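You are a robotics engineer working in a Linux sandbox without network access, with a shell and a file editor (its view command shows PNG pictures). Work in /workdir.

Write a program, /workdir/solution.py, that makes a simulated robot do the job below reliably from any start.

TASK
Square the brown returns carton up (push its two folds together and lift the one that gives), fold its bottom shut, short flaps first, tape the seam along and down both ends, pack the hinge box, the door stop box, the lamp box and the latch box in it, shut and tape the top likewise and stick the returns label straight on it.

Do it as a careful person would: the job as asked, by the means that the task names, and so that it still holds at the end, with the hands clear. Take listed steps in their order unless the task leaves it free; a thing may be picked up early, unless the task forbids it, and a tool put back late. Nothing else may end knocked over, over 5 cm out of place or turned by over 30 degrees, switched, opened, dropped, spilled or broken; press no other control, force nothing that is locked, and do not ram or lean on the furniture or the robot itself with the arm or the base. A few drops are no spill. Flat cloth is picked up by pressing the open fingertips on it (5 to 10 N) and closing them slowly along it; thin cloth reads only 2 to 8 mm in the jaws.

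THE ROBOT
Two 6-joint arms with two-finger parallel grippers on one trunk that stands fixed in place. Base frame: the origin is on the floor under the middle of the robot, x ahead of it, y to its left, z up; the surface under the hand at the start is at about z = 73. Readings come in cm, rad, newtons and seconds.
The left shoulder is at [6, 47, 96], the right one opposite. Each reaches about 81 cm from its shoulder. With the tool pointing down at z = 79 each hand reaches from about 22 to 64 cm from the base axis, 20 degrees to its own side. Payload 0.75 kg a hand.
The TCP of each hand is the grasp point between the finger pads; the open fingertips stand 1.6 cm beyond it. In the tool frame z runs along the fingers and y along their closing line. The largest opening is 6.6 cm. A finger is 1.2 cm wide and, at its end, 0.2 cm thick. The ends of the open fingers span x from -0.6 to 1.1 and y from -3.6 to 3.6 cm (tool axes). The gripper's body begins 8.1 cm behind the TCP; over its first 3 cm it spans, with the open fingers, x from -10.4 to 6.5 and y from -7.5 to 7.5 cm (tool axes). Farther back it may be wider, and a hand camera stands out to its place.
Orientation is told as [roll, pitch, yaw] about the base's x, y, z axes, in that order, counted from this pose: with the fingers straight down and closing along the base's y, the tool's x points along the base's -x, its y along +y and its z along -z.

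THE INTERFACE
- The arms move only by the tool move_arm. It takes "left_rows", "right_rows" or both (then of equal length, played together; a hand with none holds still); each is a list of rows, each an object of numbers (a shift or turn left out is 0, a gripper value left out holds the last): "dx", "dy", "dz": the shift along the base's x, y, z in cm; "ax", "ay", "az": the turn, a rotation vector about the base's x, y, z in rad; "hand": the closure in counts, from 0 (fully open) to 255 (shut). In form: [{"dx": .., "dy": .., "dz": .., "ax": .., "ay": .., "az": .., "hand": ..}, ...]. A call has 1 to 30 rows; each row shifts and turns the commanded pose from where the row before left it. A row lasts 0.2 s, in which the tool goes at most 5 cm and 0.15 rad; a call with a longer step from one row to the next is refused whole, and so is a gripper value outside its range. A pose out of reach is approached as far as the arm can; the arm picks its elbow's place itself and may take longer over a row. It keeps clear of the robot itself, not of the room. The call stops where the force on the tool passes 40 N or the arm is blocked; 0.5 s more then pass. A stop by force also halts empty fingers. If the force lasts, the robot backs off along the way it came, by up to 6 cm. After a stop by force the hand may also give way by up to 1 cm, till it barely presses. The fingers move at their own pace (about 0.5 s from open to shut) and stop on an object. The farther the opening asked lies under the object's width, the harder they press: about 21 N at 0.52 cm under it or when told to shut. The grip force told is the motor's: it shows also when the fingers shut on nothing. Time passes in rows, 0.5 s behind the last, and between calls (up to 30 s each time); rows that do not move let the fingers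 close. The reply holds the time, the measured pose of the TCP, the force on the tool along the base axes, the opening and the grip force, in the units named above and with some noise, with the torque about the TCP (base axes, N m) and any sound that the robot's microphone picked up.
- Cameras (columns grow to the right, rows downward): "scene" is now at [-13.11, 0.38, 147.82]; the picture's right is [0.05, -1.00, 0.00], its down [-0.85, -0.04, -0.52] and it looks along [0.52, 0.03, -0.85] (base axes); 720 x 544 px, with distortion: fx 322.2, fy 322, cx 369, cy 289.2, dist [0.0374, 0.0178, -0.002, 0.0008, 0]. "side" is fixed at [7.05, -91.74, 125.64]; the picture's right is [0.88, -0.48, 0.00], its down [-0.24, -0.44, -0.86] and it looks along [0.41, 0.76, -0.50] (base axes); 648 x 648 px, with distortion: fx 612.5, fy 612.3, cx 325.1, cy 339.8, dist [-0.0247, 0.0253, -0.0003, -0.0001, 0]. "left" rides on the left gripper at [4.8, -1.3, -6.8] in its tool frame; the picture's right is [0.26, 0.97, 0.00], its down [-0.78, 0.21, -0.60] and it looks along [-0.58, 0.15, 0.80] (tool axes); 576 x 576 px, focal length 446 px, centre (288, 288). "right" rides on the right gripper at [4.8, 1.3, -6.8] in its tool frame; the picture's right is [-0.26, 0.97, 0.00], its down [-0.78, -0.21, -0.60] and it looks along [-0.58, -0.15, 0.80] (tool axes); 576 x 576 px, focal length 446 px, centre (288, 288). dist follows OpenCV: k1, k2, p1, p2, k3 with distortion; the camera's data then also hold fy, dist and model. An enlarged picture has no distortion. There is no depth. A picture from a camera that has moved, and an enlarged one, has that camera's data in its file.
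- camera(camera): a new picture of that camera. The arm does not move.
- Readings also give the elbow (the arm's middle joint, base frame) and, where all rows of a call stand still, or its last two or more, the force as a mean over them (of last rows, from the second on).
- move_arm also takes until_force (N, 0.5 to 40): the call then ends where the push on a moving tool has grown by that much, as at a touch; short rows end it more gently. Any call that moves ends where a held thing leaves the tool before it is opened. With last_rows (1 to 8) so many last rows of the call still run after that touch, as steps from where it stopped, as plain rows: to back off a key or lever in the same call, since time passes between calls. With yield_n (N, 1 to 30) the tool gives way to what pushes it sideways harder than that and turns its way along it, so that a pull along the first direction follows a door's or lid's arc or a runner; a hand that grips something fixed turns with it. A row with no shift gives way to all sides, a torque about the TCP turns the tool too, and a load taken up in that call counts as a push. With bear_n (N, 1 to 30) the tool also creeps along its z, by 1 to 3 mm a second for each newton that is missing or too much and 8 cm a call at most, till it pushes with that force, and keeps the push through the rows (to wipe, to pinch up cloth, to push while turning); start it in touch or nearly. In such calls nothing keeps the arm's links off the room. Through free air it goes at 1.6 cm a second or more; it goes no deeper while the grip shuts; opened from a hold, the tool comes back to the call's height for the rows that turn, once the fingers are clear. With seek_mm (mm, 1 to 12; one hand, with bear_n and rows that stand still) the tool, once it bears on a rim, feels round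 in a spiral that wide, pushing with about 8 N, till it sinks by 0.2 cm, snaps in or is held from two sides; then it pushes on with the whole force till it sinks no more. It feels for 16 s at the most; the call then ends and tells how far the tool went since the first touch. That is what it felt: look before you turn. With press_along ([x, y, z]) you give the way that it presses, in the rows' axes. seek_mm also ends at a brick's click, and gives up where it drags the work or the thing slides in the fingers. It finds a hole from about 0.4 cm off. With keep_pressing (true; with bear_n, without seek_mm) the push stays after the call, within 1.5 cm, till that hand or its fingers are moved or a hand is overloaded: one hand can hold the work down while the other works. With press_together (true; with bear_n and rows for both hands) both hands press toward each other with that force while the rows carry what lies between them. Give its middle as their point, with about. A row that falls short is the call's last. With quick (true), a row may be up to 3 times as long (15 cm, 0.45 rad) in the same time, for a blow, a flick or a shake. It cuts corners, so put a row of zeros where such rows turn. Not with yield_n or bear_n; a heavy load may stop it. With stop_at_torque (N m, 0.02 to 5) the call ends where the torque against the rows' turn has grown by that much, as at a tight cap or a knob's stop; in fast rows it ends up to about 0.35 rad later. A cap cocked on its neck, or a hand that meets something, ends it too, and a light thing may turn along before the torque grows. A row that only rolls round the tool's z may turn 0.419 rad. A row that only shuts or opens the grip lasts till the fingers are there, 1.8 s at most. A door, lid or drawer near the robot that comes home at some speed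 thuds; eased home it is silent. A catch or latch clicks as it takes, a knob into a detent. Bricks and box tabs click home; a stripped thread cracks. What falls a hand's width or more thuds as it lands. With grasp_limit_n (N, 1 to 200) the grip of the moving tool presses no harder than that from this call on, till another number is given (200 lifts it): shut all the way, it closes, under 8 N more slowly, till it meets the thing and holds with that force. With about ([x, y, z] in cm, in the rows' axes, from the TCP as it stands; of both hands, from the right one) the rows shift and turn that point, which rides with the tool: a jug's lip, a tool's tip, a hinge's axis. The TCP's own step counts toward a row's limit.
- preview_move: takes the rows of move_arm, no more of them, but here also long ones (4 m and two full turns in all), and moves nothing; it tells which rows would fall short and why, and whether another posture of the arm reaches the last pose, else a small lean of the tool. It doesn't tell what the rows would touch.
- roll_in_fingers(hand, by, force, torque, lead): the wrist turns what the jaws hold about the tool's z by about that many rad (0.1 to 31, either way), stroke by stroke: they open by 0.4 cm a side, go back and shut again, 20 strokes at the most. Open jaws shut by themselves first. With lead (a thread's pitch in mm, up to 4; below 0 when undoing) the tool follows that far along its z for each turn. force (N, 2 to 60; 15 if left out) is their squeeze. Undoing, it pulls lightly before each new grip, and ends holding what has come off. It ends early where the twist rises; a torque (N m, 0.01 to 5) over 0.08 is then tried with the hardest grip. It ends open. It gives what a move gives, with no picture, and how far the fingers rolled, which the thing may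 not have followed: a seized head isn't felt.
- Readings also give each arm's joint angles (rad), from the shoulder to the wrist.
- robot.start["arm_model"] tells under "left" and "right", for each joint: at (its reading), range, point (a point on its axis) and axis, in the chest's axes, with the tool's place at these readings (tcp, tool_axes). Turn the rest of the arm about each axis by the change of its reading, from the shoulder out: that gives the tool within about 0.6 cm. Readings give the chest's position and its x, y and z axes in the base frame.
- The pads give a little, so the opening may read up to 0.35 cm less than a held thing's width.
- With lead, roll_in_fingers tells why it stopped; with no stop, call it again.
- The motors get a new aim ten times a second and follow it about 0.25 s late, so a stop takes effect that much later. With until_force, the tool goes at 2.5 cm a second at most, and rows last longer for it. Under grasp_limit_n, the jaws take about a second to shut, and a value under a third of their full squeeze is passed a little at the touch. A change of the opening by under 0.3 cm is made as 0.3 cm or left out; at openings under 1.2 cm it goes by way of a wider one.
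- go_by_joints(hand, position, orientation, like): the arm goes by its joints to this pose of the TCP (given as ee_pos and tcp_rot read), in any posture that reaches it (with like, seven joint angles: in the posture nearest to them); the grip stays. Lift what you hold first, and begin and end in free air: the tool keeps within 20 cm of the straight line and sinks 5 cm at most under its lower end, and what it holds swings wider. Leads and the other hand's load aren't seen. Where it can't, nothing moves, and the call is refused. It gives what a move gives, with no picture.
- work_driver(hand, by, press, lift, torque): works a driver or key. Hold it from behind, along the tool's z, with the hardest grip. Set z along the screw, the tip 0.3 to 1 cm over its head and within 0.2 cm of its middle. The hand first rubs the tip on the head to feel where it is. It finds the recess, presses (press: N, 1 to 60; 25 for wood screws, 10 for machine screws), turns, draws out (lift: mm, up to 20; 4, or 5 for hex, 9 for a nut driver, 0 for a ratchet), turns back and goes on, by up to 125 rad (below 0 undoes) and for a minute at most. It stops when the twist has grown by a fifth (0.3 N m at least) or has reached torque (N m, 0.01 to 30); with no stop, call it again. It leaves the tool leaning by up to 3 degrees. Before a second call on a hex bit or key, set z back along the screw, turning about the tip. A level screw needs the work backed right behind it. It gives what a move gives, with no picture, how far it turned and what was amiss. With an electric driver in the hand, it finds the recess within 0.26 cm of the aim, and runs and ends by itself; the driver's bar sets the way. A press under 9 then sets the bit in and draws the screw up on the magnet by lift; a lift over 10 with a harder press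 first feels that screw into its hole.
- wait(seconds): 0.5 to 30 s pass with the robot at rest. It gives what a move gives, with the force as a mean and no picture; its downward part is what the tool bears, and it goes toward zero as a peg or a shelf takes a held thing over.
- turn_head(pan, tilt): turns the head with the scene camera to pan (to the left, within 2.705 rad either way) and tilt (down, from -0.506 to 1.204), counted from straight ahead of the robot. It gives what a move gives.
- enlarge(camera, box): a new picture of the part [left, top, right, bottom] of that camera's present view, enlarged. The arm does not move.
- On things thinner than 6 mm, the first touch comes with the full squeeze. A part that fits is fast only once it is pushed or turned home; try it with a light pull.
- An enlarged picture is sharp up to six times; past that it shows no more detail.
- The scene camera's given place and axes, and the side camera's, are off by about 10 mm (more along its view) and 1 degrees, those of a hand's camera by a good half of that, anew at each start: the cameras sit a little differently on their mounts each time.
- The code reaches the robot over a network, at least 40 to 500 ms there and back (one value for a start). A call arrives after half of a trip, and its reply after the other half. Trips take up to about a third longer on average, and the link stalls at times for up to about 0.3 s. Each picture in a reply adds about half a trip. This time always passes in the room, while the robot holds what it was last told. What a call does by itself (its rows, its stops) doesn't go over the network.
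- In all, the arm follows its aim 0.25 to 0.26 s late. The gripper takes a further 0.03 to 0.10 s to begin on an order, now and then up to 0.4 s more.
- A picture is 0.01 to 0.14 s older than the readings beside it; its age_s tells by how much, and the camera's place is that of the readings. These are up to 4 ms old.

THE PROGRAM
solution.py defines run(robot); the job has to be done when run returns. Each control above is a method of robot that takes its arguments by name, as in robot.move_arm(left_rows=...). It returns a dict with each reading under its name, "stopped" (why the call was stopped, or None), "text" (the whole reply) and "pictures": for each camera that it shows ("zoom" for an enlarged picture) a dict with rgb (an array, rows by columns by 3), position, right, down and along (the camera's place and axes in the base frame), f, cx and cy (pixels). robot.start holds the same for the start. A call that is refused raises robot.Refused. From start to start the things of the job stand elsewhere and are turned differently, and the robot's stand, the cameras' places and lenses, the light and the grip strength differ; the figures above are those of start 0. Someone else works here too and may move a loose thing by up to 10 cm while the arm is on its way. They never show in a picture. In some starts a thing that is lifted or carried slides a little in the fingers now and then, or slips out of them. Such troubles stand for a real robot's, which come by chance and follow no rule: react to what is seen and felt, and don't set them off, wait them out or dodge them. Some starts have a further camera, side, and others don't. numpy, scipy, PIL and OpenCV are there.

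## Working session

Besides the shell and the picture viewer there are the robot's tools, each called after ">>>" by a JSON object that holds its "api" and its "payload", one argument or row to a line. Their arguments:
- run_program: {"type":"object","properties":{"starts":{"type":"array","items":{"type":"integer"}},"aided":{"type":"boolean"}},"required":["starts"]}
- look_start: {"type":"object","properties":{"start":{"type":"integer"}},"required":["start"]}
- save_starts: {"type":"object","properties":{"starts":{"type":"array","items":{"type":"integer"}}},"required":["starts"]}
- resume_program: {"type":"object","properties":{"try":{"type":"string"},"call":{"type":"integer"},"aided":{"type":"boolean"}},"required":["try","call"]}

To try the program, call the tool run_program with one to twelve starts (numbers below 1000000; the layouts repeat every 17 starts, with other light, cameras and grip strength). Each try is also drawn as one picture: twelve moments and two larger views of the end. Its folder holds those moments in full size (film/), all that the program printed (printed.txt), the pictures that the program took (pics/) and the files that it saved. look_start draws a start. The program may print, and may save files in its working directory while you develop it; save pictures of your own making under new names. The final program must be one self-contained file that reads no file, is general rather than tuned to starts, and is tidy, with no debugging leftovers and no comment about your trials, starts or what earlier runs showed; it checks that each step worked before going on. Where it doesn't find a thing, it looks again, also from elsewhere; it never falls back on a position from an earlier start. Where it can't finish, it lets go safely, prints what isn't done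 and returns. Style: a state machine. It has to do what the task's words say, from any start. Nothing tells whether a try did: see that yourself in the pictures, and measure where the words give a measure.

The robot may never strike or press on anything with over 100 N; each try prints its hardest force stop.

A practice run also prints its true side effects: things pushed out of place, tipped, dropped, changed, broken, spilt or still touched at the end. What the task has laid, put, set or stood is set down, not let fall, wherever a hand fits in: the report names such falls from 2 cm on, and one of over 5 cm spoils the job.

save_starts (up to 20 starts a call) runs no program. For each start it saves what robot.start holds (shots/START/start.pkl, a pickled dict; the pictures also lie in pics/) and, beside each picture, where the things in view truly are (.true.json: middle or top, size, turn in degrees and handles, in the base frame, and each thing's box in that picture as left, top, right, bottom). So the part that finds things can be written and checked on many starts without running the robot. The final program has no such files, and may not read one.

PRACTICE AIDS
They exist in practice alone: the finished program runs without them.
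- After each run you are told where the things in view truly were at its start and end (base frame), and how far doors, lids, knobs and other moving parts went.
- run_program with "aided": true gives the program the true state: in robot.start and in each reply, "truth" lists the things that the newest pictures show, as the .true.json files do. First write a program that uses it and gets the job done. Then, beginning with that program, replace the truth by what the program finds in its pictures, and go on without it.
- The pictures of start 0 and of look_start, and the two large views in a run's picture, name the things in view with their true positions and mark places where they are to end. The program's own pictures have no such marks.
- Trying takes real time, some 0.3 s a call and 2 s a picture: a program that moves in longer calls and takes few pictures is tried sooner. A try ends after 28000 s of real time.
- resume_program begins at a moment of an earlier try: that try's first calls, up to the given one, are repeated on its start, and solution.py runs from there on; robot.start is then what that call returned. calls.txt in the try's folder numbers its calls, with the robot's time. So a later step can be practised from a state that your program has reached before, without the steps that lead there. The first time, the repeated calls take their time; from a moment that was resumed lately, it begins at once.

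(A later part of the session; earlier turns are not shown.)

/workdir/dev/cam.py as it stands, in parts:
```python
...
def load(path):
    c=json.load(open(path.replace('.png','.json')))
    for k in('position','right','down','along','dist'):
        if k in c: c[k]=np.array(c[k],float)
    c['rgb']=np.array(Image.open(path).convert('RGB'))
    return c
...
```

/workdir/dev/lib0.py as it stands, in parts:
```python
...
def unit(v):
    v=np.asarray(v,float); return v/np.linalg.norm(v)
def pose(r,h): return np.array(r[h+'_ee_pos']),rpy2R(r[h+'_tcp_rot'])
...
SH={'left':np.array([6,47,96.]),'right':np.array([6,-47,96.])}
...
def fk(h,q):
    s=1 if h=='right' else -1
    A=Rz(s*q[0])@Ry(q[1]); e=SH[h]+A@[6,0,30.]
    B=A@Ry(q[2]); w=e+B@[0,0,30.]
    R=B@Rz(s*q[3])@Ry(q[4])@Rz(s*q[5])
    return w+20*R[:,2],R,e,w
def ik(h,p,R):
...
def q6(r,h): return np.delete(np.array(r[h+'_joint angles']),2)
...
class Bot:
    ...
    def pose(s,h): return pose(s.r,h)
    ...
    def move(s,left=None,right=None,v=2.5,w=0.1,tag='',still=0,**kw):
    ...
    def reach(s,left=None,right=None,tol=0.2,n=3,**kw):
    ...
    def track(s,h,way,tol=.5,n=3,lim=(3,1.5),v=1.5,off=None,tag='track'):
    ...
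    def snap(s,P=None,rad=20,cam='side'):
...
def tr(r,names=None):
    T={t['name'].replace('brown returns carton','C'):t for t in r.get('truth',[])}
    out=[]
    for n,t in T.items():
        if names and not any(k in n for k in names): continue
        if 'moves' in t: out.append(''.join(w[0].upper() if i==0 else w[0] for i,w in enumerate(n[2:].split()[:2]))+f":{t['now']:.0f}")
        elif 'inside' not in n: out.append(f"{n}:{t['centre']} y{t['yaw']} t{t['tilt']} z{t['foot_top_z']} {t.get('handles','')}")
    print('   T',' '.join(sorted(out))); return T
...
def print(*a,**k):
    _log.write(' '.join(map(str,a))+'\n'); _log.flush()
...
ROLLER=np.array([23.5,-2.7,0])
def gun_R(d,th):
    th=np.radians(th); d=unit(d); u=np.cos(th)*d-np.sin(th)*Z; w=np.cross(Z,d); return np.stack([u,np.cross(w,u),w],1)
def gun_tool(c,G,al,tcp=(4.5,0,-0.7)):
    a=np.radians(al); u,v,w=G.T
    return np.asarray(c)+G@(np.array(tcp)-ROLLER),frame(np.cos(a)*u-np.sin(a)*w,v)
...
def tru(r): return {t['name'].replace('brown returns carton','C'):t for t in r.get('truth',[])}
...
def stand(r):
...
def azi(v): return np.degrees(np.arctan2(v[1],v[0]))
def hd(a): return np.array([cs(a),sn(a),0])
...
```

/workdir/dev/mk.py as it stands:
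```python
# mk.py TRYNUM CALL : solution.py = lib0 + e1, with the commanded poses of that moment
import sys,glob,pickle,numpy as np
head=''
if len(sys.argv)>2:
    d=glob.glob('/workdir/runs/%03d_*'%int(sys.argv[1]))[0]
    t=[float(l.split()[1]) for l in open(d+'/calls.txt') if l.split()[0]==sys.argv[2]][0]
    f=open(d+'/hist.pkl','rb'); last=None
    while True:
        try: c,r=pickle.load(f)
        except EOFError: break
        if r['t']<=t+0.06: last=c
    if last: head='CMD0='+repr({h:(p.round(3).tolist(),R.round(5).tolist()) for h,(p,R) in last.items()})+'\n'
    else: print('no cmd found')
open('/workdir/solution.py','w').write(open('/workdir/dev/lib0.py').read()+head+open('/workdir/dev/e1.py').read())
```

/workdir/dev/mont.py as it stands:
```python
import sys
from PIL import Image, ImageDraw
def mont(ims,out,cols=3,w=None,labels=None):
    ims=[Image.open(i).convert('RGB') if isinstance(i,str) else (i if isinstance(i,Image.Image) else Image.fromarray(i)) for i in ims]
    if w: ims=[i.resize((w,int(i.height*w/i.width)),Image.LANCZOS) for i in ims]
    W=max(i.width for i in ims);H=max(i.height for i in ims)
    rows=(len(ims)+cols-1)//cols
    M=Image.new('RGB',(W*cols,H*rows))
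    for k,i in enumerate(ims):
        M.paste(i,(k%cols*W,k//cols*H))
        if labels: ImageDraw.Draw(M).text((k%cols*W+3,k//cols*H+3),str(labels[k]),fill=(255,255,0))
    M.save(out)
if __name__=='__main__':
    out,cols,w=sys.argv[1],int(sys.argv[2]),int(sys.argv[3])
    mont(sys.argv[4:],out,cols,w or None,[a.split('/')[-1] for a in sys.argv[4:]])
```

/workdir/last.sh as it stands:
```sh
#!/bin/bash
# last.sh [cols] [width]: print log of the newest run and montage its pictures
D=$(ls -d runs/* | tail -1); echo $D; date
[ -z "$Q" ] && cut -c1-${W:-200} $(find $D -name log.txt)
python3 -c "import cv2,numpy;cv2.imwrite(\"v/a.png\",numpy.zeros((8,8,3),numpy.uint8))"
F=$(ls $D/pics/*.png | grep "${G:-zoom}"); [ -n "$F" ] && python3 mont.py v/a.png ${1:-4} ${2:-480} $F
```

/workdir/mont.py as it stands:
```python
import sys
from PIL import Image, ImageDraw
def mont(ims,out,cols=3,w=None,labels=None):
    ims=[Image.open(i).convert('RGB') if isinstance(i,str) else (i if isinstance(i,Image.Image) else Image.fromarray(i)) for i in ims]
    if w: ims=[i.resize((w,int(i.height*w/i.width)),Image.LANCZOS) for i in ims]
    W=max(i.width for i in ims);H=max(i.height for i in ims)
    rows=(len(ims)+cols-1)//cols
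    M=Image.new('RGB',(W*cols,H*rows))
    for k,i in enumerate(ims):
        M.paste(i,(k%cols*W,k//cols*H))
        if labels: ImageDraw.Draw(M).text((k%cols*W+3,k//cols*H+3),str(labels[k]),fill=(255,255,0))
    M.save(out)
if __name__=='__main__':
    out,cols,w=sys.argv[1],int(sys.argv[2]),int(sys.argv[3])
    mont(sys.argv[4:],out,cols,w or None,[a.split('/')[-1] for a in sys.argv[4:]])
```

View /workdir/start0/pics/000_side.png

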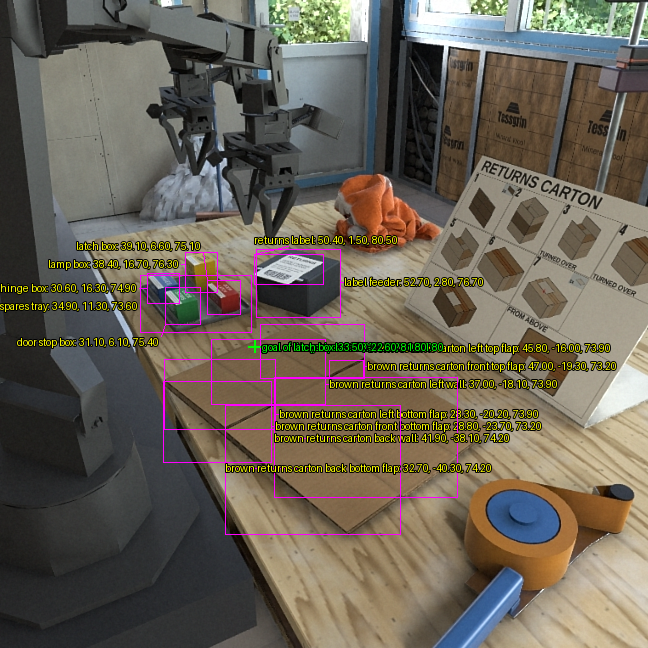

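View /workdir/start0/pics/000_scene.png

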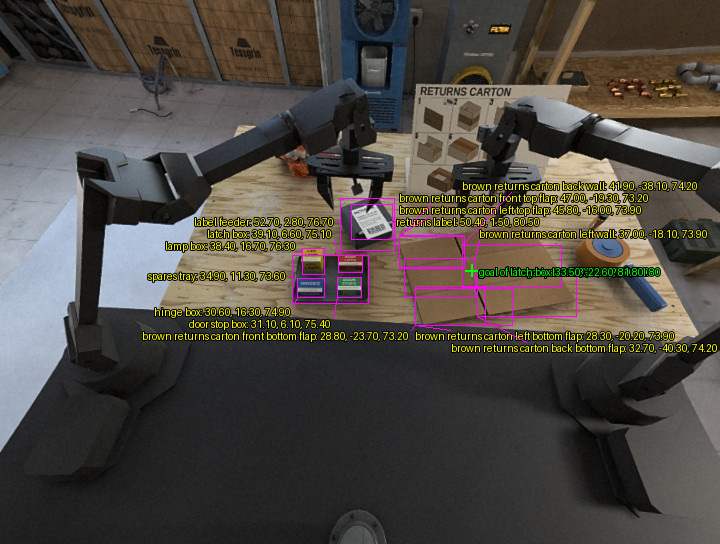

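```bash
cd /workdir; cat > dev/p3.py <<'E'
from geo import *
import pickle
f=open('/workdir/runs/042_start14/hist.pkl','rb');H=[]
while True:
    try:H.append(pickle.load(f))
    except EOFError:break
for c,r in H: print(r['t'],q6(r,'right'))
Cc=np.array([35.9,-25.1,0]);e=hd(-73);m=np.cross(Z,e)*-1
P=lambda s,t,z:Cc+s*e+t*m+(91.6+z)*Z
for al in (52,60):
  for s,z,th in((20,0,70),(13.3,-5,70),(13.3,-5,50),(13.3,0,70),(12,1.2,70),(0,1.2,52),(0,1.2,70),(0,1.2,90),(-12,1.2,70),(-12,1.2,110),(-13.3,0,130),(-13.3,-5,140)):
    p,R=gun_tool(P(s,0,z),gun_R(-e,th),al)
    print(al,s,z,th,p,R[:,2],[q for q in ik('right',p,R)],int(np.linalg.norm(p-20*R[:,2]-SH['right'])))
E
python3 dev/p3.py
```

```text
190.7 [-0.72 -0.03  2.51  1.    0.51 -1.77]
191.8 [-0.64  0.2   2.49  1.45  0.4  -2.17]
192.6 [-0.62  0.27  2.46  1.54  0.39 -2.26]
194.2 [-0.57  0.42  2.4   1.82  0.38 -2.5 ]
198.9 [-0.56  0.23  2.39  1.28  0.38 -1.93]
202.5 [-0.56 -0.22  2.05  0.44  0.98 -0.93]
209.2 [-0.53 -0.31  2.14  0.86  0.84 -2.96]
210.4 [-0.53 -0.31  2.13  0.86  0.86 -3.06]
211.4 [-0.47 -0.32  2.2   0.88  0.78 -3.08]
212.3 [-0.26 -0.33  2.24  0.81  0.61 -2.9 ]
213.1 [-0.26 -0.33  2.24  0.81  0.61 -2.91]
52 20 0 70 [ 45.06 -52.66 108.53] [ 0.69  0.43 -0.58] [array([-0.52, -0.21,  2.  ,  0.98,  1.04,  2.11]), array([-0.52, -0.21,  2.  , -2.16, -1.04, -1.03])] 37
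52 13.3 -5 70 [ 43.1  -46.25 103.53] [ 0.69  0.43 -0.58] [array([-0.33, -0.3 ,  2.26,  1.08,  0.8 ,  2.05]), array([-0.33, -0.3 ,  2.26, -2.07, -0.8 , -1.09])] 31
52 13.3 -5 50 [ 44.63 -51.27  99.42] [ 0.64  0.61 -0.47] [array([-0.57,  0.  ,  2.18,  1.27,  1.11,  1.91]), array([-0.57,  0.  ,  2.18, -1.87, -1.11, -1.23])] 33
52 13.3 0 70 [ 43.1  -46.25 108.53] [ 0.69  0.43 -0.58] [array([-0.33, -0.36,  2.13,  0.94,  0.9 ,  2.25]), array([-0.33, -0.36,  2.13, -2.2 , -0.9 , -0.89])] 34
52 12 1.2 70 [ 42.72 -45.01 109.73] [ 0.69  0.43 -0.58] [array([-0.28, -0.39,  2.12,  0.9 ,  0.89,  2.33]), array([-0.28, -0.39,  2.12, -2.24, -0.89, -0.81])] 34
52 0 1.2 52 [ 40.61 -38.12 106.11] [ 0.64  0.59 -0.49] [array([-0.14, -0.4 ,  2.32,  1.19,  0.81,  2.35]), array([-0.14, -0.4 ,  2.32, -1.95, -0.81, -0.8 ])] 29
52 0 1.2 70 [ 39.21 -33.54 109.73] [ 0.69  0.43 -0.58] [array([ 0.24, -0.52,  2.22,  0.48,  0.57,  2.97]), array([ 0.24, -0.52,  2.22, -2.66, -0.57, -0.17])] 32
52 0 1.2 90 [ 37.36 -27.48 111.8 ] [ 0.75  0.23 -0.62] [array([ 0.74, -0.46,  2.08, -0.53,  0.74, -2.45]), array([ 0.74, -0.46,  2.08,  2.61, -0.74,  0.69])] 35
52 -12 1.2 70 [ 35.7  -22.06 109.73] [ 0.69  0.43 -0.58] [array([ 0.8 , -0.43,  2.15, -0.41,  0.52, -2.21]), array([ 0.8 , -0.43,  2.15,  2.74, -0.52,  0.93])] 34
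52 -12 1.2 110 [ 31.9   -9.63 111.58] [ 0.82  0.03 -0.58] [array([ 1.32,  0.07,  1.58, -0.95,  1.29, -2.11]), array([ 1.32,  0.07,  1.58,  2.19, -1.29,  1.03])] 46
52 -13.3 0 130 [ 29.71  -2.48 107.89] [ 0.87 -0.15 -0.47] [array([ 1.44,  0.44,  1.25, -1.08,  1.55, -2.27]), array([ 1.44,  0.44,  1.25,  2.06, -1.55,  0.87])] 52
52 -13.3 -5 140 [ 28.93   0.08 100.88] [ 0.89 -0.22 -0.4 ] [array([ 1.47,  0.64,  1.19, -1.14,  1.6 , -2.26]), array([ 1.47,  0.64,  1.19,  2.  , -1.6 ,  0.88])] 53
60 20 0 70 [ 45.06 -52.66 108.53] [ 0.78  0.42 -0.47] [array([-0.54, -0.24,  2.11,  1.17,  0.96,  1.94]), array([-0.54, -0.24,  2.11, -1.97, -0.96, -1.2 ])] 35
60 13.3 -5 70 [ 43.1  -46.25 103.53] [ 0.78  0.42 -0.47] [array([-0.34, -0.33,  2.36,  1.34,  0.73,  1.8 ]), array([-0.34, -0.33,  2.36, -1.8 , -0.73, -1.34])] 28
60 13.3 -5 50 [ 44.63 -51.27  99.42] [ 0.73  0.56 -0.38] [array([-0.57, -0.02,  2.28,  1.46,  1.07,  1.75]), array([-0.57, -0.02,  2.28, -1.68, -1.07, -1.39])] 30
60 13.3 0 70 [ 43.1  -46.25 108.53] [ 0.78  0.42 -0.47] [array([-0.34, -0.4 ,  2.24,  1.15,  0.8 ,  2.06]), array([-0.34, -0.4 ,  2.24, -1.99, -0.8 , -1.08])] 31
60 12 1.2 70 [ 42.72 -45.01 109.73] [ 0.78  0.42 -0.47] [array([-0.29, -0.43,  2.23,  1.1 ,  0.78,  2.16]), array([-0.29, -0.43,  2.23, -2.05, -0.78, -0.99])] 31
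60 0 1.2 52 [ 40.61 -38.12 106.11] [ 0.74  0.55 -0.39] [array([-0.1 , -0.45,  2.42,  1.41,  0.68,  2.16]), array([-0.1 , -0.45,  2.42, -1.73, -0.68, -0.98])] 26
60 0 1.2 70 [ 39.21 -33.54 109.73] [ 0.78  0.42 -0.47] [array([ 0.28, -0.57,  2.32,  0.54,  0.37,  2.93]), array([ 0.28, -0.57,  2.32, -2.61, -0.37, -0.21])] 29
60 0 1.2 90 [ 37.36 -27.48 111.8 ] [ 0.83  0.25 -0.5 ] [array([ 0.77, -0.5 ,  2.18, -0.77,  0.61, -2.22]), array([ 0.77, -0.5 ,  2.18,  2.37, -0.61,  0.93])] 33
60 -12 1.2 70 [ 35.7  -22.06 109.73] [ 0.78  0.42 -0.47] [array([ 0.87, -0.44,  2.23, -0.86,  0.44, -1.75]), array([ 0.87, -0.44,  2.23,  2.28, -0.44,  1.39])] 31
60 -12 1.2 110 [ 31.9   -9.63 111.58] [ 0.88  0.09 -0.47] [array([ 1.34,  0.03,  1.7 , -1.11,  1.2 , -1.98]), array([ 1.34,  0.03,  1.7 ,  2.03, -1.2 ,  1.16])] 44
60 -13.3 0 130 [ 29.71  -2.48 107.89] [ 0.92 -0.05 -0.38] [array([ 1.46,  0.37,  1.4 , -1.19,  1.44, -2.17]), array([ 1.46,  0.37,  1.4 ,  1.95, -1.44,  0.97])] 49
60 -13.3 -5 140 [ 28.93   0.08 100.88] [ 0.94 -0.11 -0.32] [array([ 1.49,  0.58,  1.35, -1.25,  1.49, -2.16]), array([ 1.49,  0.58,  1.35,  1.89, -1.49,  0.98])] 50
```

```bash
cd /workdir
cat >> dev/lib0.py <<'E'
def jpath(h,q0,q1,step=0.12):
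    n=int(abs(q1-q0).max()/step)+1
    return [fk(h,q0+(q1-q0)*f)[:2] for f in np.arange(1,n+1)/n]
def gunpose(r):
    t=tru(r).get('blue tape gun')
    return None if t is None else (np.array(t['centre']),np.array(t['handles'][0]),t['yaw'],t['tilt'])
E
cat > dev/e1.py <<'E'
def run(robot):
    b=Bot(robot); b.snap()
    L,A,R_,B,th,e,m=stand(robot.camera(camera='scene')); Cc=(L+R_)/2; az=azi(e); print(Cc,e,m)
    P=lambda s,t,z:Cc+s*e+t*m+(91.6+z)*Z
    h='right'
    GP=lambda s,z,th:gun_tool(P(s,0,z),gun_R(-e,th),55,(4.8,0,-.4))
    q0=q6(b.r,h); q1=[q for q in ik(h,*GP(22,-3,70)) if q[4]>0][0]
    qm=q0.copy(); qm[5]=q1[5]
    b.move(right=jpath(h,q0,qm,.25)+jpath(h,qm,q1,.2),v=2,w=.13)
    b.reach(right=GP(17,-5,70)); r=b.snap(P(12,0,5),26); T=tr(r,['gun']); b.snap(cam='right'); b.snap(P(14,0,2),16,'scene')
    p,R=b.pose(h); c,hh,yaw,tilt=gunpose(r)
    print('nominal handle',P(17,0,-5)-gun_R(-e,70)@ROLLER,'in tool',R.T@(hh-p),R.T@(c-p))
    print(tru(r)['blue tape gun']); print(b.r['text'])
E
python3 dev/mk.py 42 187
```

```text
(no output)
```

>>> {"api": "resume_program", "payload": {
  "try": "042_start14",
  "call": 187,
  "aided": true
}}

```text
start 14: the program ran to its end; ended at 213 s after 11 calls; force stops 0; side effects: returns carton back bottom is still touched; returns carton front bottom is still touched; returns gun is still touched; picture: runs/043_start14/film.png
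truly, at the start (base frame, cm): brown returns carton middle [42.0, -11.8, 73.2], turned -90.0 degrees; hinge box middle [32.9, 24.1, 74.9], turned -95.0 degrees; brown returns carton inside top [37.5, -11.8, 81.8], turned -90.0 degrees; door stop box middle [31.9, 13.9, 75.4], turned -95.0 degrees; lamp box middle [40.7, 23.3, 76.3], turned -95.0 degrees; latch box middle [39.9, 13.1, 75.1], turned -95.0 degrees; returns label middle [51.9, 15.7, 80.5], turned -90.0 degrees; brown returns carton left bottom flap middle [33.0, -8.3, 73.9], turned to 0.0 degrees (shut 90.0, open 0.0); brown returns carton front bottom flap middle [32.6, -11.8, 73.2], turned to 0.0 degrees (shut 90.0, open 0.0); brown returns carton left wall middle [42.0, -8.3, 73.9], turned to 2.0 degrees (shut 90.0, open 0.0); brown returns carton back bottom flap middle [32.6, -28.8, 74.2], turned to 0.0 degrees (shut 90.0, open 0.0); brown returns carton back wall middle [42.0, -28.8, 74.2], turned to 178.0 degrees (shut 90.0, open 0.0); brown returns carton left top flap middle [51.0, -8.3, 73.9], turned to 0.0 degrees (shut 90.0, open 0.0); brown returns carton front top flap middle [51.4, -11.8, 73.2], turned to 0.0 degrees (shut 90.0, open 0.0); brown returns carton right bottom flap middle [33.0, -32.3, 73.5], turned to -0.0 degrees (shut 90.0, open 0.0); spares tray middle [36.4, 18.5, 73.6], turned -95.0 degrees
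truly, at the end (base frame, cm): brown returns carton middle [27.6, -27.6, 86.6], turned -73.0 degrees; hinge box middle [32.9, 24.1, 74.9], turned -95.0 degrees; brown returns carton inside top [35.9, -25.1, 91.1], turned -73.0 degrees; door stop box middle [31.9, 13.9, 75.4], turned -95.0 degrees; lamp box middle [40.7, 23.3, 76.3], turned -95.0 degrees; latch box middle [39.9, 13.1, 75.1], turned -95.0 degrees; returns label middle [51.9, 15.7, 80.5], turned -90.0 degrees; brown returns carton left bottom flap middle [33.6, -17.5, 91.3], turned to 90.0 degrees (shut 90.0, open 0.0); blue tape gun middle [43.4, -49.7, 98.6], turned 109.0 degrees; brown returns carton left wall middle [32.4, -13.3, 86.6], turned to 90.7 degrees (shut 90.0, open 0.0); brown returns carton back bottom flap middle [40.0, -23.6, 91.8], turned to 88.8 degrees (shut 90.0, open 0.0); brown returns carton front bottom flap middle [31.7, -26.4, 91.7], turned to 90.3 degrees (shut 90.0, open 0.0); brown returns carton back wall middle [44.1, -22.4, 86.6], turned to 89.3 degrees (shut 90.0, open 0.0); brown returns carton right bottom flap middle [38.1, -32.6, 91.3], turned to 90.0 degrees (shut 90.0, open 0.0); brown returns carton left top flap middle [32.4, -13.3, 77.6], turned to -1.0 degrees (shut 90.0, open 0.0); brown returns carton back top flap middle [44.1, -22.4, 77.3], turned to 1.4 degrees (shut 90.0, open 0.0)
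truly, parts that move: brown returns carton left bottom flap turns from 90 (shut) to 0 (open) degrees: 0 at the start, 0 to 90 on the way, 90 at the end; brown returns carton front bottom flap turns from 90 (shut) to 0 (open) degrees: 0 at the start, 0 to 90.3 on the way, 90.3 at the end; brown returns carton left wall turns from 90 (shut) to 0 (open) degrees: 2 at the start, 2 to 90.7 on the way, 90.7 at the end; brown returns carton back bottom flap turns from 90 (shut) to 0 (open) degrees: 0 at the start, 0 to 88.8 on the way, 88.8 at the end; brown returns carton back wall turns from 90 (shut) to 0 (open) degrees: 178 at the start, 89.3 to 178 on the way, 89.3 at the end; brown returns carton left top flap turns from 90 (shut) to 0 (open) degrees: 0 at the start, -1 to 0 on the way, -1 at the end; brown returns carton front top flap turns from 90 (shut) to 0 (open) degrees: 0 at the start, 0 to 5.3 on the way, 5.3 at the end; brown returns carton right bottom flap turns from 90 (shut) to 0 (open) degrees: -0 at the start, -0 to 90 on the way, 90 at the end
```

```bash
cd /workdir; G='zoom\|right' W=400 ./last.sh 3 600
```

```text
runs/043_start14
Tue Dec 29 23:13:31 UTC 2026
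[ 35.87 -24.99   0.  ] [ 0.29 -0.96  0.  ] [ 0.96  0.29 -0.  ]
 t=210.3 r p[44.93, -54.54, 105.91] r[-0.523, 0.815, 3.046] F[-0.4, 0.9, -1.3] T[-0.18, 0.0, 0.06] w2.18 g33.4 
 reach1 [-0.04 -0.03  0.08] t=212.2 r p[43.71, -49.73, 103.33] r[-0.541, 0.801, 3.028] F[3.2, -2.3, -4.0] T[-0.12, 0.05, 0.11] w2.18 g32.9 
   T blue tape gun:[43.4, -49.7, 98.6] y109.0 t89 z[82.0, 115.2] [[44.1, -51.6, 107.9]]
nominal handle [ 43.84 -51.39 107.76] in tool [ 3.7   0.14 -3.29] [-3.61  1.58  2.63]
{'name': 'blue tape gun', 'centre': [43.4, -49.7, 98.6], 'size': [30.7, 12.5, 5.8], 'yaw': 109.0, 'tilt': 89, 'foot_top_z': [82.0, 115.2], 'handles': [[44.1, -51.6, 107.9]]}
t: 212.2
left_ee_pos: [33.95, -17.4, 92.67]
left_tcp_rot: [-0.023, -1.042, -1.244]
left_force: [0.1, 2.3, 15.9]
left_ft_torque: [-0.2, 0.14, -0.01]
left_gripper_width: 6.59
left_grasp_force: 0.2
left_joint angles: [1.126, 0.766, 0.0, 1.169, 0.646, 0.211, -0.696]
left_elbow: [16.8, 24.4, 113.49]
right_ee_pos: [43.71, -49.73, 103.33]
right_tcp_rot: [-0.541, 0.801, 3.028]
right_force: [3.2, -2.3, -4.0]
right_ft_torque: [-0.12, 0.05, 0.11]
right_gripper_width: 2.18
right_grasp_force: 32.9
right_joint angles: [-0.443, -0.223, 0.0, 2.182, 1.049, 0.915, 2.011]
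right_elbow: [5.2, -46.6, 126.61]
right joints allow a turn about the tool's z of: [1.047, -5.061]
chest position: [-0.0, 0.01, 96.01]
chest axes: [[1.0, 0.0, 0.0001], [0.0, 1.0, 0.0], [-0.0001, 0.0, 1.0]]
head pan, tilt: [0.072, 0.927]
```

View /workdir/v/a.png

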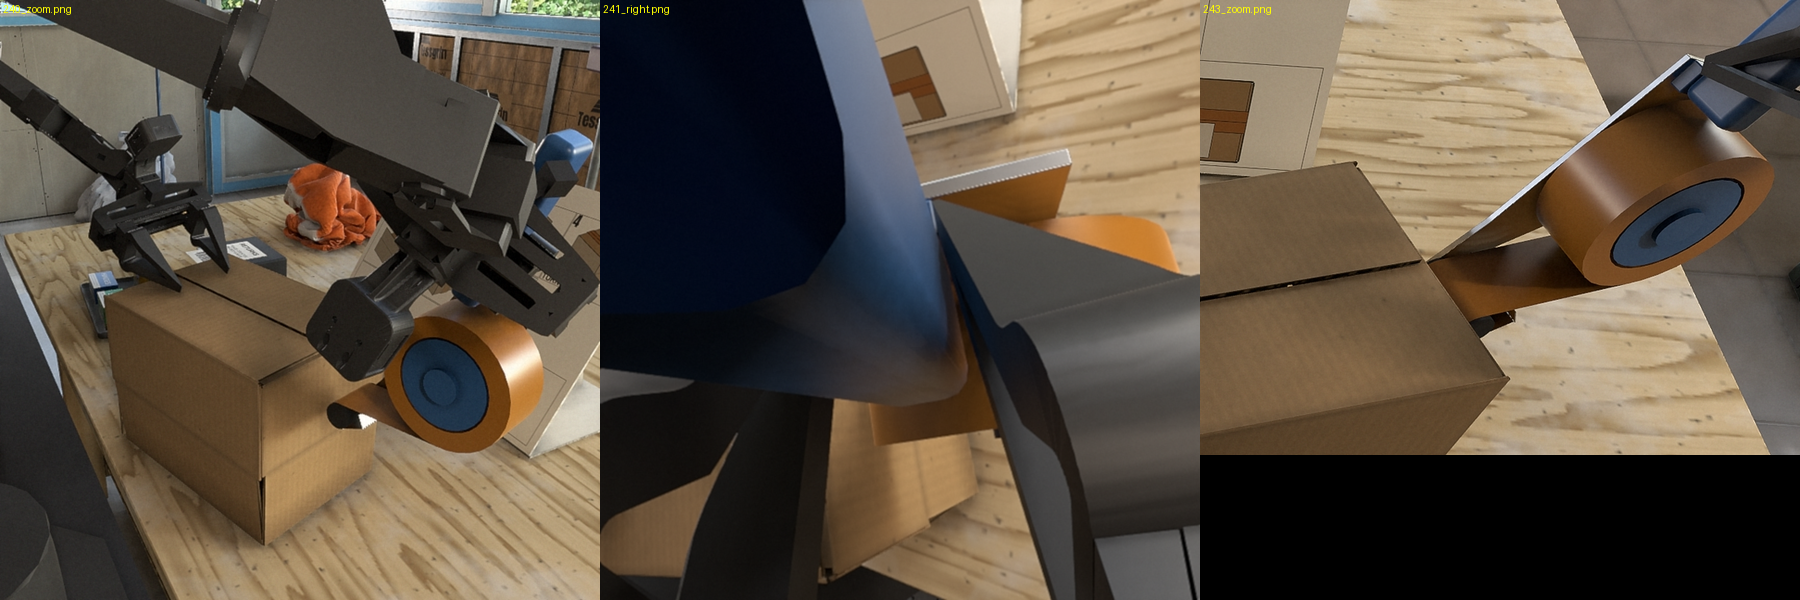

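```bash
cd /workdir; cat runs/043_start14/calls.txt | tail -12; cat > dev/e1.py <<'E'
def run(robot):
    b=Bot(robot); b.snap()
    L,A,R_,B,th,e,m=stand(robot.camera(camera='scene')); Cc=(L+R_)/2; az=azi(e); print(Cc,e,m)
    P=lambda s,t,z:Cc+s*e+t*m+(91.6+z)*Z
    h='right'
    GP=lambda s,z,th:gun_tool(P(s,0,z),gun_R(-e,th),51,(4.95,0.1,0.2))
    def look(tag,s=12):
        r=b.snap(P(s,0,0),13); T=tr(r,['gun','C']); p,R=b.pose(h); c,hh,yaw,tilt=gunpose(r)
        u=unit(c-hh-1.8*R[:,1]); ro=hh+23.5*u-2.7*R[:,1]-P(0,0,0)
        print('    ',tag,'roller',np.array([ro@e,ro@m,ro[2]]),'in tool',R.T@(hh-p),R.T@(c-p),[k for k in T if 'tape' in k])
    def go(s,z,th,F=(0,0),n=2):
        b.track(h,[(GP(s,z,th),-F[0]*e-F[1]*Z)],n=n,tol=.3,v=.8,lim=(1,1))
    go(14.5,-5,70); look('near')
    go(13.3,-5,70,(5,0),1); look('touch')
    go(13.3,-5,70,(9,0),1); look('press')
    go(13.3,-2.5,70,(8,0),1); look('up')
    go(13.3,0,70,(8,0),1); look('up')
    go(12.9,1,70,(6,5),1); go(12,1.4,70,(3,8),1); look('corner')
    go(8,1.4,70,(3,8),1); look('top',10)
    go(3,1.4,68,(3,8),1); look('top',8); b.snap(P(6,0,0),16,'scene')
E
python3 dev/mk.py 43 192
```

```text
187 202.5 s move_arm
188 202.5 s camera
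189 202.6 s camera
190 209.3 s move_arm
191 210.3 s move_arm
192 211.5 s move_arm
193 212.2 s move_arm
194 212.3 s camera
195 212.4 s enlarge
196 212.5 s camera
197 212.6 s camera
198 212.6 s enlarge
```

```bash
cd /workdir; python3 dev/mk.py 43 193
```

```text
(no output)
```

>>> {"api": "resume_program", "payload": {
  "try": "043_start14",
  "call": 193,
  "aided": true
}}

```text
start 14: the program ran to its end; ended at 225 s after 23 calls; force stops 0; side effects: returns carton back bottom is still touched; returns carton front bottom is still touched; returns gun is still touched; picture: runs/044_start14/film.png
truly, at the start (base frame, cm): brown returns carton middle [42.0, -11.8, 73.2], turned -90.0 degrees; hinge box middle [32.9, 24.1, 74.9], turned -95.0 degrees; brown returns carton inside top [37.5, -11.8, 81.8], turned -90.0 degrees; door stop box middle [31.9, 13.9, 75.4], turned -95.0 degrees; lamp box middle [40.7, 23.3, 76.3], turned -95.0 degrees; latch box middle [39.9, 13.1, 75.1], turned -95.0 degrees; returns label middle [51.9, 15.7, 80.5], turned -90.0 degrees; brown returns carton left bottom flap middle [33.0, -8.3, 73.9], turned to 0.0 degrees (shut 90.0, open 0.0); brown returns carton front bottom flap middle [32.6, -11.8, 73.2], turned to 0.0 degrees (shut 90.0, open 0.0); brown returns carton left wall middle [42.0, -8.3, 73.9], turned to 2.0 degrees (shut 90.0, open 0.0); brown returns carton back bottom flap middle [32.6, -28.8, 74.2], turned to 0.0 degrees (shut 90.0, open 0.0); brown returns carton back wall middle [42.0, -28.8, 74.2], turned to 178.0 degrees (shut 90.0, open 0.0); brown returns carton left top flap middle [51.0, -8.3, 73.9], turned to 0.0 degrees (shut 90.0, open 0.0); brown returns carton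 front top flap middle [51.4, -11.8, 73.2], turned to 0.0 degrees (shut 90.0, open 0.0); brown returns carton right bottom flap middle [33.0, -32.3, 73.5], turned to -0.0 degrees (shut 90.0, open 0.0); spares tray middle [36.4, 18.5, 73.6], turned -95.0 degrees
truly, at the end (base frame, cm): brown returns carton middle [25.6, -22.1, 86.6], turned -77.0 degrees; hinge box middle [32.9, 24.1, 74.9], turned -95.0 degrees; brown returns carton inside top [34.1, -20.1, 91.1], turned -77.0 degrees; door stop box middle [31.9, 13.9, 75.4], turned -95.0 degrees; lamp box middle [40.7, 23.3, 76.3], turned -95.0 degrees; latch box middle [39.9, 13.1, 75.1], turned -95.0 degrees; returns label middle [51.9, 15.7, 80.5], turned -90.0 degrees; brown returns carton back bottom flap middle [38.3, -19.0, 91.8], turned to 88.7 degrees (shut 90.0, open 0.0); brown returns carton left bottom flap middle [32.3, -12.4, 91.3], turned to 90.0 degrees (shut 90.0, open 0.0); brown returns carton front bottom flap middle [29.8, -21.1, 91.7], turned to 90.3 degrees (shut 90.0, open 0.0); blue tape gun middle [39.0, -39.7, 103.3], turned 160.0 degrees; brown returns carton back wall middle [42.5, -18.0, 86.6], turned to 89.5 degrees (shut 90.0, open 0.0); brown returns carton right bottom flap middle [35.8, -27.7, 91.3], turned to 90.1 degrees (shut 90.0, open 0.0); brown returns carton left wall middle [31.3, -8.2, 86.6], turned to 90.5 degrees (shut 90.0, open 0.0); brown returns carton right wall middle [36.8, -31.9, 86.6], turned to 90.5 degrees (shut 90.0, open 0.0); brown returns carton back top flap middle [42.4, -18.0, 77.3], turned to 1.3 degrees (shut 90.0, open 0.0)
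truly, parts that move: brown returns carton left bottom flap turns from 90 (shut) to 0 (open) degrees: 0 at the start, 0 to 90 on the way, 90 at the end; brown returns carton front bottom flap turns from 90 (shut) to 0 (open) degrees: 0 at the start, 0 to 90.3 on the way, 90.3 at the end; brown returns carton left wall turns from 90 (shut) to 0 (open) degrees: 2 at the start, 2 to 90.7 on the way, 90.5 at the end; brown returns carton back bottom flap turns from 90 (shut) to 0 (open) degrees: 0 at the start, 0 to 88.8 on the way, 88.7 at the end; brown returns carton back wall turns from 90 (shut) to 0 (open) degrees: 178 at the start, 89.3 to 178 on the way, 89.5 at the end; brown returns carton left top flap turns from 90 (shut) to 0 (open) degrees: 0 at the start, -1 to 0 on the way, -1 at the end; brown returns carton front top flap turns from 90 (shut) to 0 (open) degrees: 0 at the start, 0 to 5.3 on the way, 5.3 at the end; brown returns carton right bottom flap turns from 90 (shut) to 0 (open) degrees: -0 at the start, -0 to 90.1 on the way, 90.1 at the end
```

```bash
cd /workdir; W=330 ./last.sh 3 560
```

```text
runs/044_start14
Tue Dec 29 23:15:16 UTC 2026
[ 35.87 -24.99   0.  ] [ 0.29 -0.96  0.  ] [ 0.96  0.29 -0.  ]
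track 1 err[ 0.01  0.25 -0.18] off[ 0.05  0.49 -0.31] t=214.6 r p[42.46, -47.77, 103.25] r[-0.503, 0.749, 3.075] F[5.2, -3.6, -2.7] T[-0.09, -0.06, 0.09] w2.18 g33.4 
   T Bb:89 Bw:89 C:[27.6, -27.6, 86.6] y-73.0 t90 z[81.6, 91.7]  Fb:90 Ft:5 Lb:90 Lt:-1 Lw:91 Rb:90 blue tape gun:[41.9, -47.8, 98.5] y119.0 t86 z[81.8, 115.3] [[43.1, -49.5, 107.8]]
     near roller [13.91 -1.79 -4.44] in tool [ 3.65  0.12 -3.28] [-3.64  1.55  2.68] ['blue tape gun']
track 0 err[ 0.07  0.41 -0.44] off[ 0.06  0.33 -0.35] t=215.9 r p[42.05, -46.79, 103.51] r[-0.483, 0.759, 3.1] F[7.1, -8.2, -3.9] T[-0.67, -0.36, 0.08] w2.23 g33.0 
   T Bb:89 Bw:89 C:[27.6, -27.6, 86.6] y-73.0 t90 z[81.6, 91.7]  Fb:90 Lb:90 Lt:-1 Lw:91 Rb:90 Rw:91 blue tape gun:[41.6, -47.1, 98.7] y120.0 t86 z[82.0, 115.4] [[42.6, -48.2, 108.1]]
     touch roller [13.97 -1.96 -4.75] in tool [ 3.6  -0.12 -3.22] [-3.63  1.77  2.67] ['blue tape gun']
track 0 err[ 0.16 -0.25 -0.38] off[ 0.13 -0.2  -0.3 ] t=216.9 r p[41.96, -46.13, 103.45] r[-0.482, 0.758, 3.119] F[6.4, -7.0, -3.6] T[-0.83, -0.43, 0.02] w2.28 g33.2 
   T Bb:89 Bw:89 C:[27.6, -27.6, 86.6] y-73.0 t90 z[81.6, 91.7]  Fb:90 Lb:90 Lt:-1 Lw:91 Rb:90 Rw:91 blue tape gun:[41.5, -46.6, 98.6] y123.0 t86 z[82.0, 115.3] [[42.5, -47.3, 108.1]]
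     press roller [14.04 -2.21 -5.03] in tool [ 3.61 -0.36 -3.18] [-3.66  1.92  2.62] ['blue tape gun']
track 0 err[ 0.51 -0.4   0.52] off[ 0.41 -0.32  0.42] t=218.4 r p[41.61, -45.98, 105.05] r[-0.487, 0.735, 3.124] F[2.5, -4.7, -9.8] T[-0.94, -0.47, -0.04] w2.32 g33.0 
   T Bb:89 Bw:89 C:[27.6, -27.6, 86.6] y-73.0 t90 z[81.6, 91.7]  Fb:90 Ft:5 Lb:90 Lt:-1 Lw:91 Rb:90 blue tape gun:[41.2, -46.5, 100.2] y124.0 t86 z[83.6, 116.8] [[42.1, -47.1, 109.6]]
     up roller [13.96 -2.4  -3.57] in tool [ 3.43 -0.44 -3.2 ] [-3.55  2.02  2.7 ] ['blue tape gun']
track 0 err[ 0.43 -0.4   0.57] off[ 0.34 -0.32  0.46] t=219.8 r p[41.69, -45.98, 107.5] r[-0.489, 0.733, 3.124] F[2.4, -4.9, -9.9] T[-0.82, -0.48, -0.05] w2.32 g33.0 
   T Bb:89 Bw:89 C:[27.6, -27.6, 86.6] y-73.0 t90 z[81.6, 91.7]  Fb:90 Ft:5 Lb:90 Lt:-1 Lw:91 Rb:90 blue tape gun:[41.2, -46.5, 102.6] y124.0 t86 z[86.0, 119.3] [[42.1, -47.0, 112.1]]
     up roller [14.16 -2.44 -1.15] in tool [ 3.4  -0.58 -3.24] [-3.64  2.03  2.68] ['blue tape gun']
track 0 err[0.49 0.13 1.15] off[0.39 0.1  0.92] t=220.8 r p[41.51, -46.12, 107.92] r[-0.487, 0.716, 3.11] F[1.0, -5.1, -8.4] T[-0.63, -0.4, 0.04] w2.32 g32.5 
track 0 err[0.32 0.78 1.38] off[0.26 0.62 1.  ] t=221.6 r p[41.42, -45.91, 108.09] r[-0.468, 0.714, 3.112] F[3.9, -6.0, -6.3] T[-0.68, -0.4, 0.1] w2.32 g33.3 
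   T Bb:89 Bw:89 C:[27.6, -27.6, 86.6] y-73.0 t90 z[81.6, 91.7]  Fb:90 Ft:5 Lb:90 Lt:-1 Lw:91 Rb:90 blue tape gun:[40.8, -46.5, 103.2] y127.0 t85 z[86.6, 119.8] [[41.9, -46.9, 112.7]]
     corner roller [14.1  -2.92 -0.56] in tool [ 3.4  -0.55 -3.25] [-3.66  2.03  2.67] ['blue tape gun']
track 0 err[0.19 1.07 0.85] off[0.15 0.85 0.68] t=223.2 r p[40.4, -42.37, 108.62] r[-0.439, 0.733, 3.129] F[6.7, -9.1, -1.3] T[-0.89, -0.37, 0.23] w2.48 g33.5 
   T Bb:89 Bw:89 C:[26.8, -25.7, 86.6] y-75.0 t90 z[81.6, 91.7]  Fb:90 Lb:90 Lt:-1 Lw:91 Rb:90 Rw:91 blue tape gun:[40.0, -43.6, 103.7] y146.0 t84 z[87.3, 120.1] [[40.8, -43.0, 113.2]]
     top roller [12.57 -2.91 -0.65] in tool [ 3.37 -0.77 -3.1 ] [-3.58  2.56  2.55] ['blue tape gun']
track 0 err[-0.15  1.27  0.83] off[-0.12  0.99  0.66] t=225.1 r p[39.46, -38.33, 108.32] r[-0.461, 0.726, 3.11] F[7.3, -9.1, -2.1] T[-1.2, -0.4, 0.3] w2.6 g32.9 
   T Bb:89 Bw:90 C:[25.6, -22.1, 86.6] y-77.0 t90 z[81.6, 91.7]  Fb:90 Lb:90 Lt:-1 Lw:90 Rb:90 Rw:90 blue tape gun:[39.0, -39.8, 103.4] y159.0 t82 z[87.0, 119.7] [[40.0, -38.9, 112.8]]
     top roller [ 9.01 -3.22 -1.  ] in tool [ 3.39 -0.83 -2.91] [-3.58  2.84  2.39] ['blue tape gun']
```

View /workdir/v/a.png

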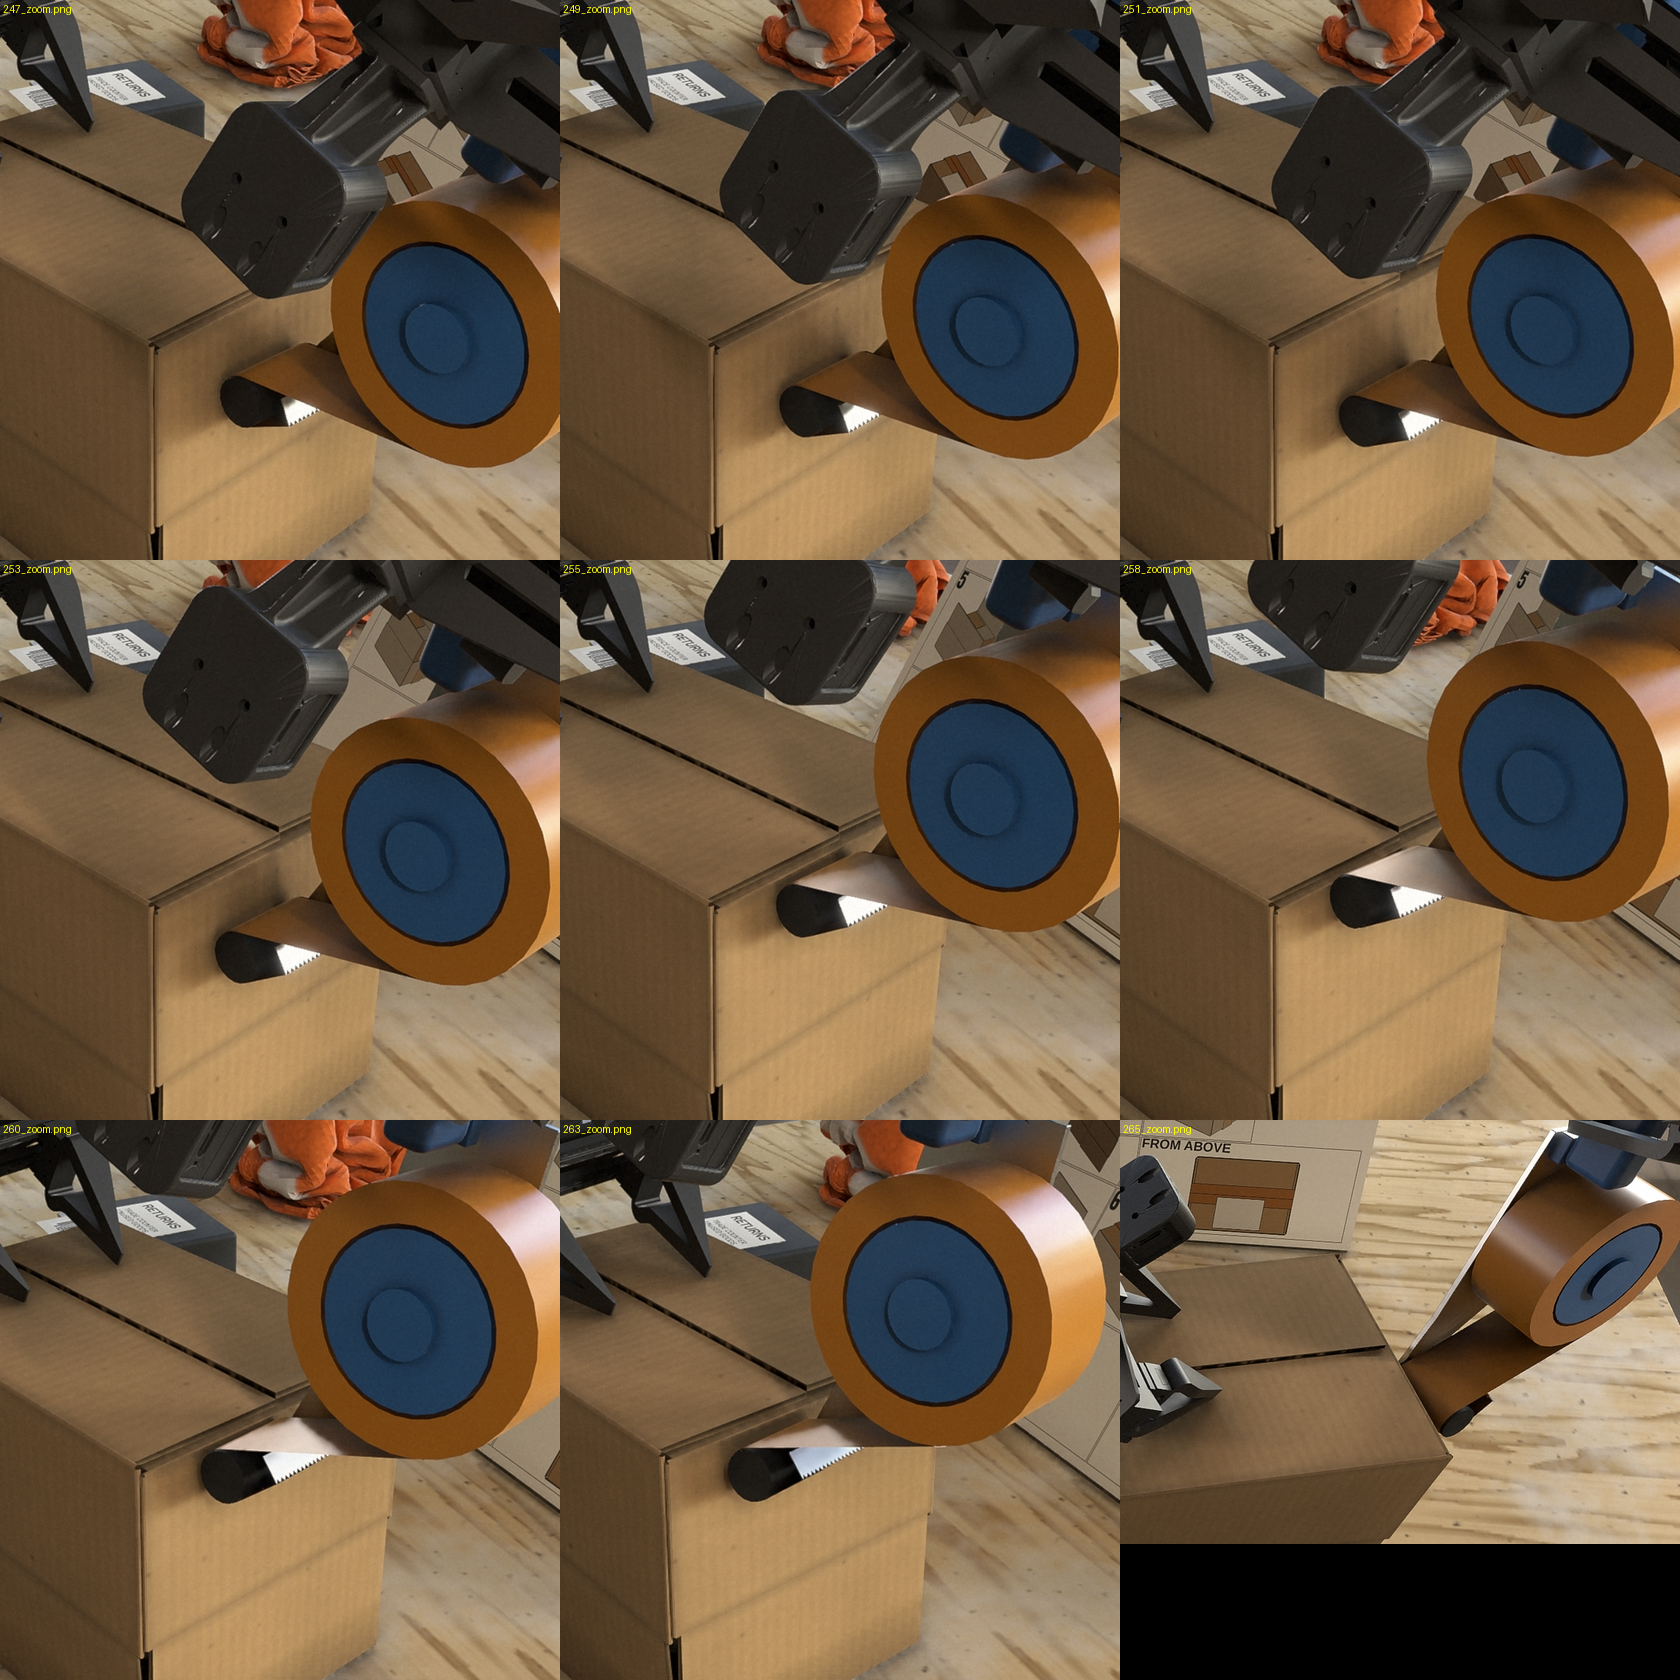

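```bash
cd /workdir; python3 - <<'E'
import glob,json,numpy as np
seen=set()
for f in sorted(glob.glob('runs/0*/pics/*.true.json')):
    for t in json.load(open(f))['things']:
        if 'gun' in t['name'] and t['tilt']<25:
            k=(tuple(t['centre']),t['yaw'])
            if k in seen: continue
            seen.add(k); d=np.array(t['centre'])-t['handles'][0]; a=np.radians(t['yaw'])
            print(f[5:8],t['centre'],t['yaw'],t['tilt'],t['foot_top_z'],np.round([d[0]*np.cos(a)+d[1]*np.sin(a),-d[0]*np.sin(a)+d[1]*np.cos(a),d[2]],2))
E
ls runs/044_start14/pics | tail -20
```

```text
247_zoom.json
247_zoom.png
249_zoom.json
249_zoom.png
251_zoom.json
251_zoom.png
253_zoom.json
253_zoom.png
255_zoom.json
255_zoom.png
258_zoom.json
258_zoom.png
260_zoom.json
260_zoom.png
263_zoom.json
263_zoom.png
264_scene.json
264_scene.png
265_zoom.json
265_zoom.png
```

```bash
cd /workdir; grep -h "tape gun" runs/00[1-9]*/log.txt | cut -c1-260 | head -30; cat runs/044_start14/pics/247_zoom.json
```

```text
   T blue tape gun:[42.9, -63.6, 80.0] y18.0 t8 z[74.9, 85.0] [[34.6, -68.0, 81.2]]
   T blue tape gun:[50.3, -26.9, 95.4] y20.0 t93 z[78.9, 111.9] [[46.6, -27.8, 104.1]]
   T blue tape gun:[50.5, -26.7, 90.5] y20.0 t94 z[74.0, 107.0] [[46.7, -27.6, 99.2]]
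   T blue tape gun:[34.4, -27.0, 90.5] y17.0 t93 z[74.0, 106.9] [[30.7, -27.7, 99.2]]
   T blue tape gun:[33.9, -27.0, 94.6] y17.0 t93 z[78.1, 111.0] [[30.4, -27.7, 103.3]]
   T blue tape gun:[42.4, -16.8, 89.3] y-101.0 t87 z[73.7, 104.9] [[40.9, -16.9, 98.7]]
   T blue tape gun:[33.3, -19.5, 92.5] y-111.0 t86 z[76.7, 108.4] [[31.9, -19.2, 102.0]]
   T blue tape gun:[49.0, -15.1, 84.0] y-160.0 t89 z[67.8, 100.2] [[52.7, -13.7, 92.7]]
   T blue tape gun:[40.2, -17.7, 87.3] y-161.0 t90 z[71.3, 103.4] [[44.1, -16.3, 95.9]]
   T blue tape gun:[32.6, -19.3, 88.6] y13.0 t88 z[73.5, 103.6] [[24.8, -21.2, 93.6]]
   T blue tape gun:[23.3, -22.1, 91.9] y12.0 t88 z[76.4, 107.3] [[15.7, -23.9, 97.3]]
{"position": [9.74, -82.01, 122.02], "right": [0.8925, -0.451, 0.0], "down": [-0.2016, -0.3989, -0.8946], "along": [0.4035, 0.7984, -0.4469], "f": 1542.5, "cx": 177.5, "cy": 247.8, "age_s": 0.116}
```

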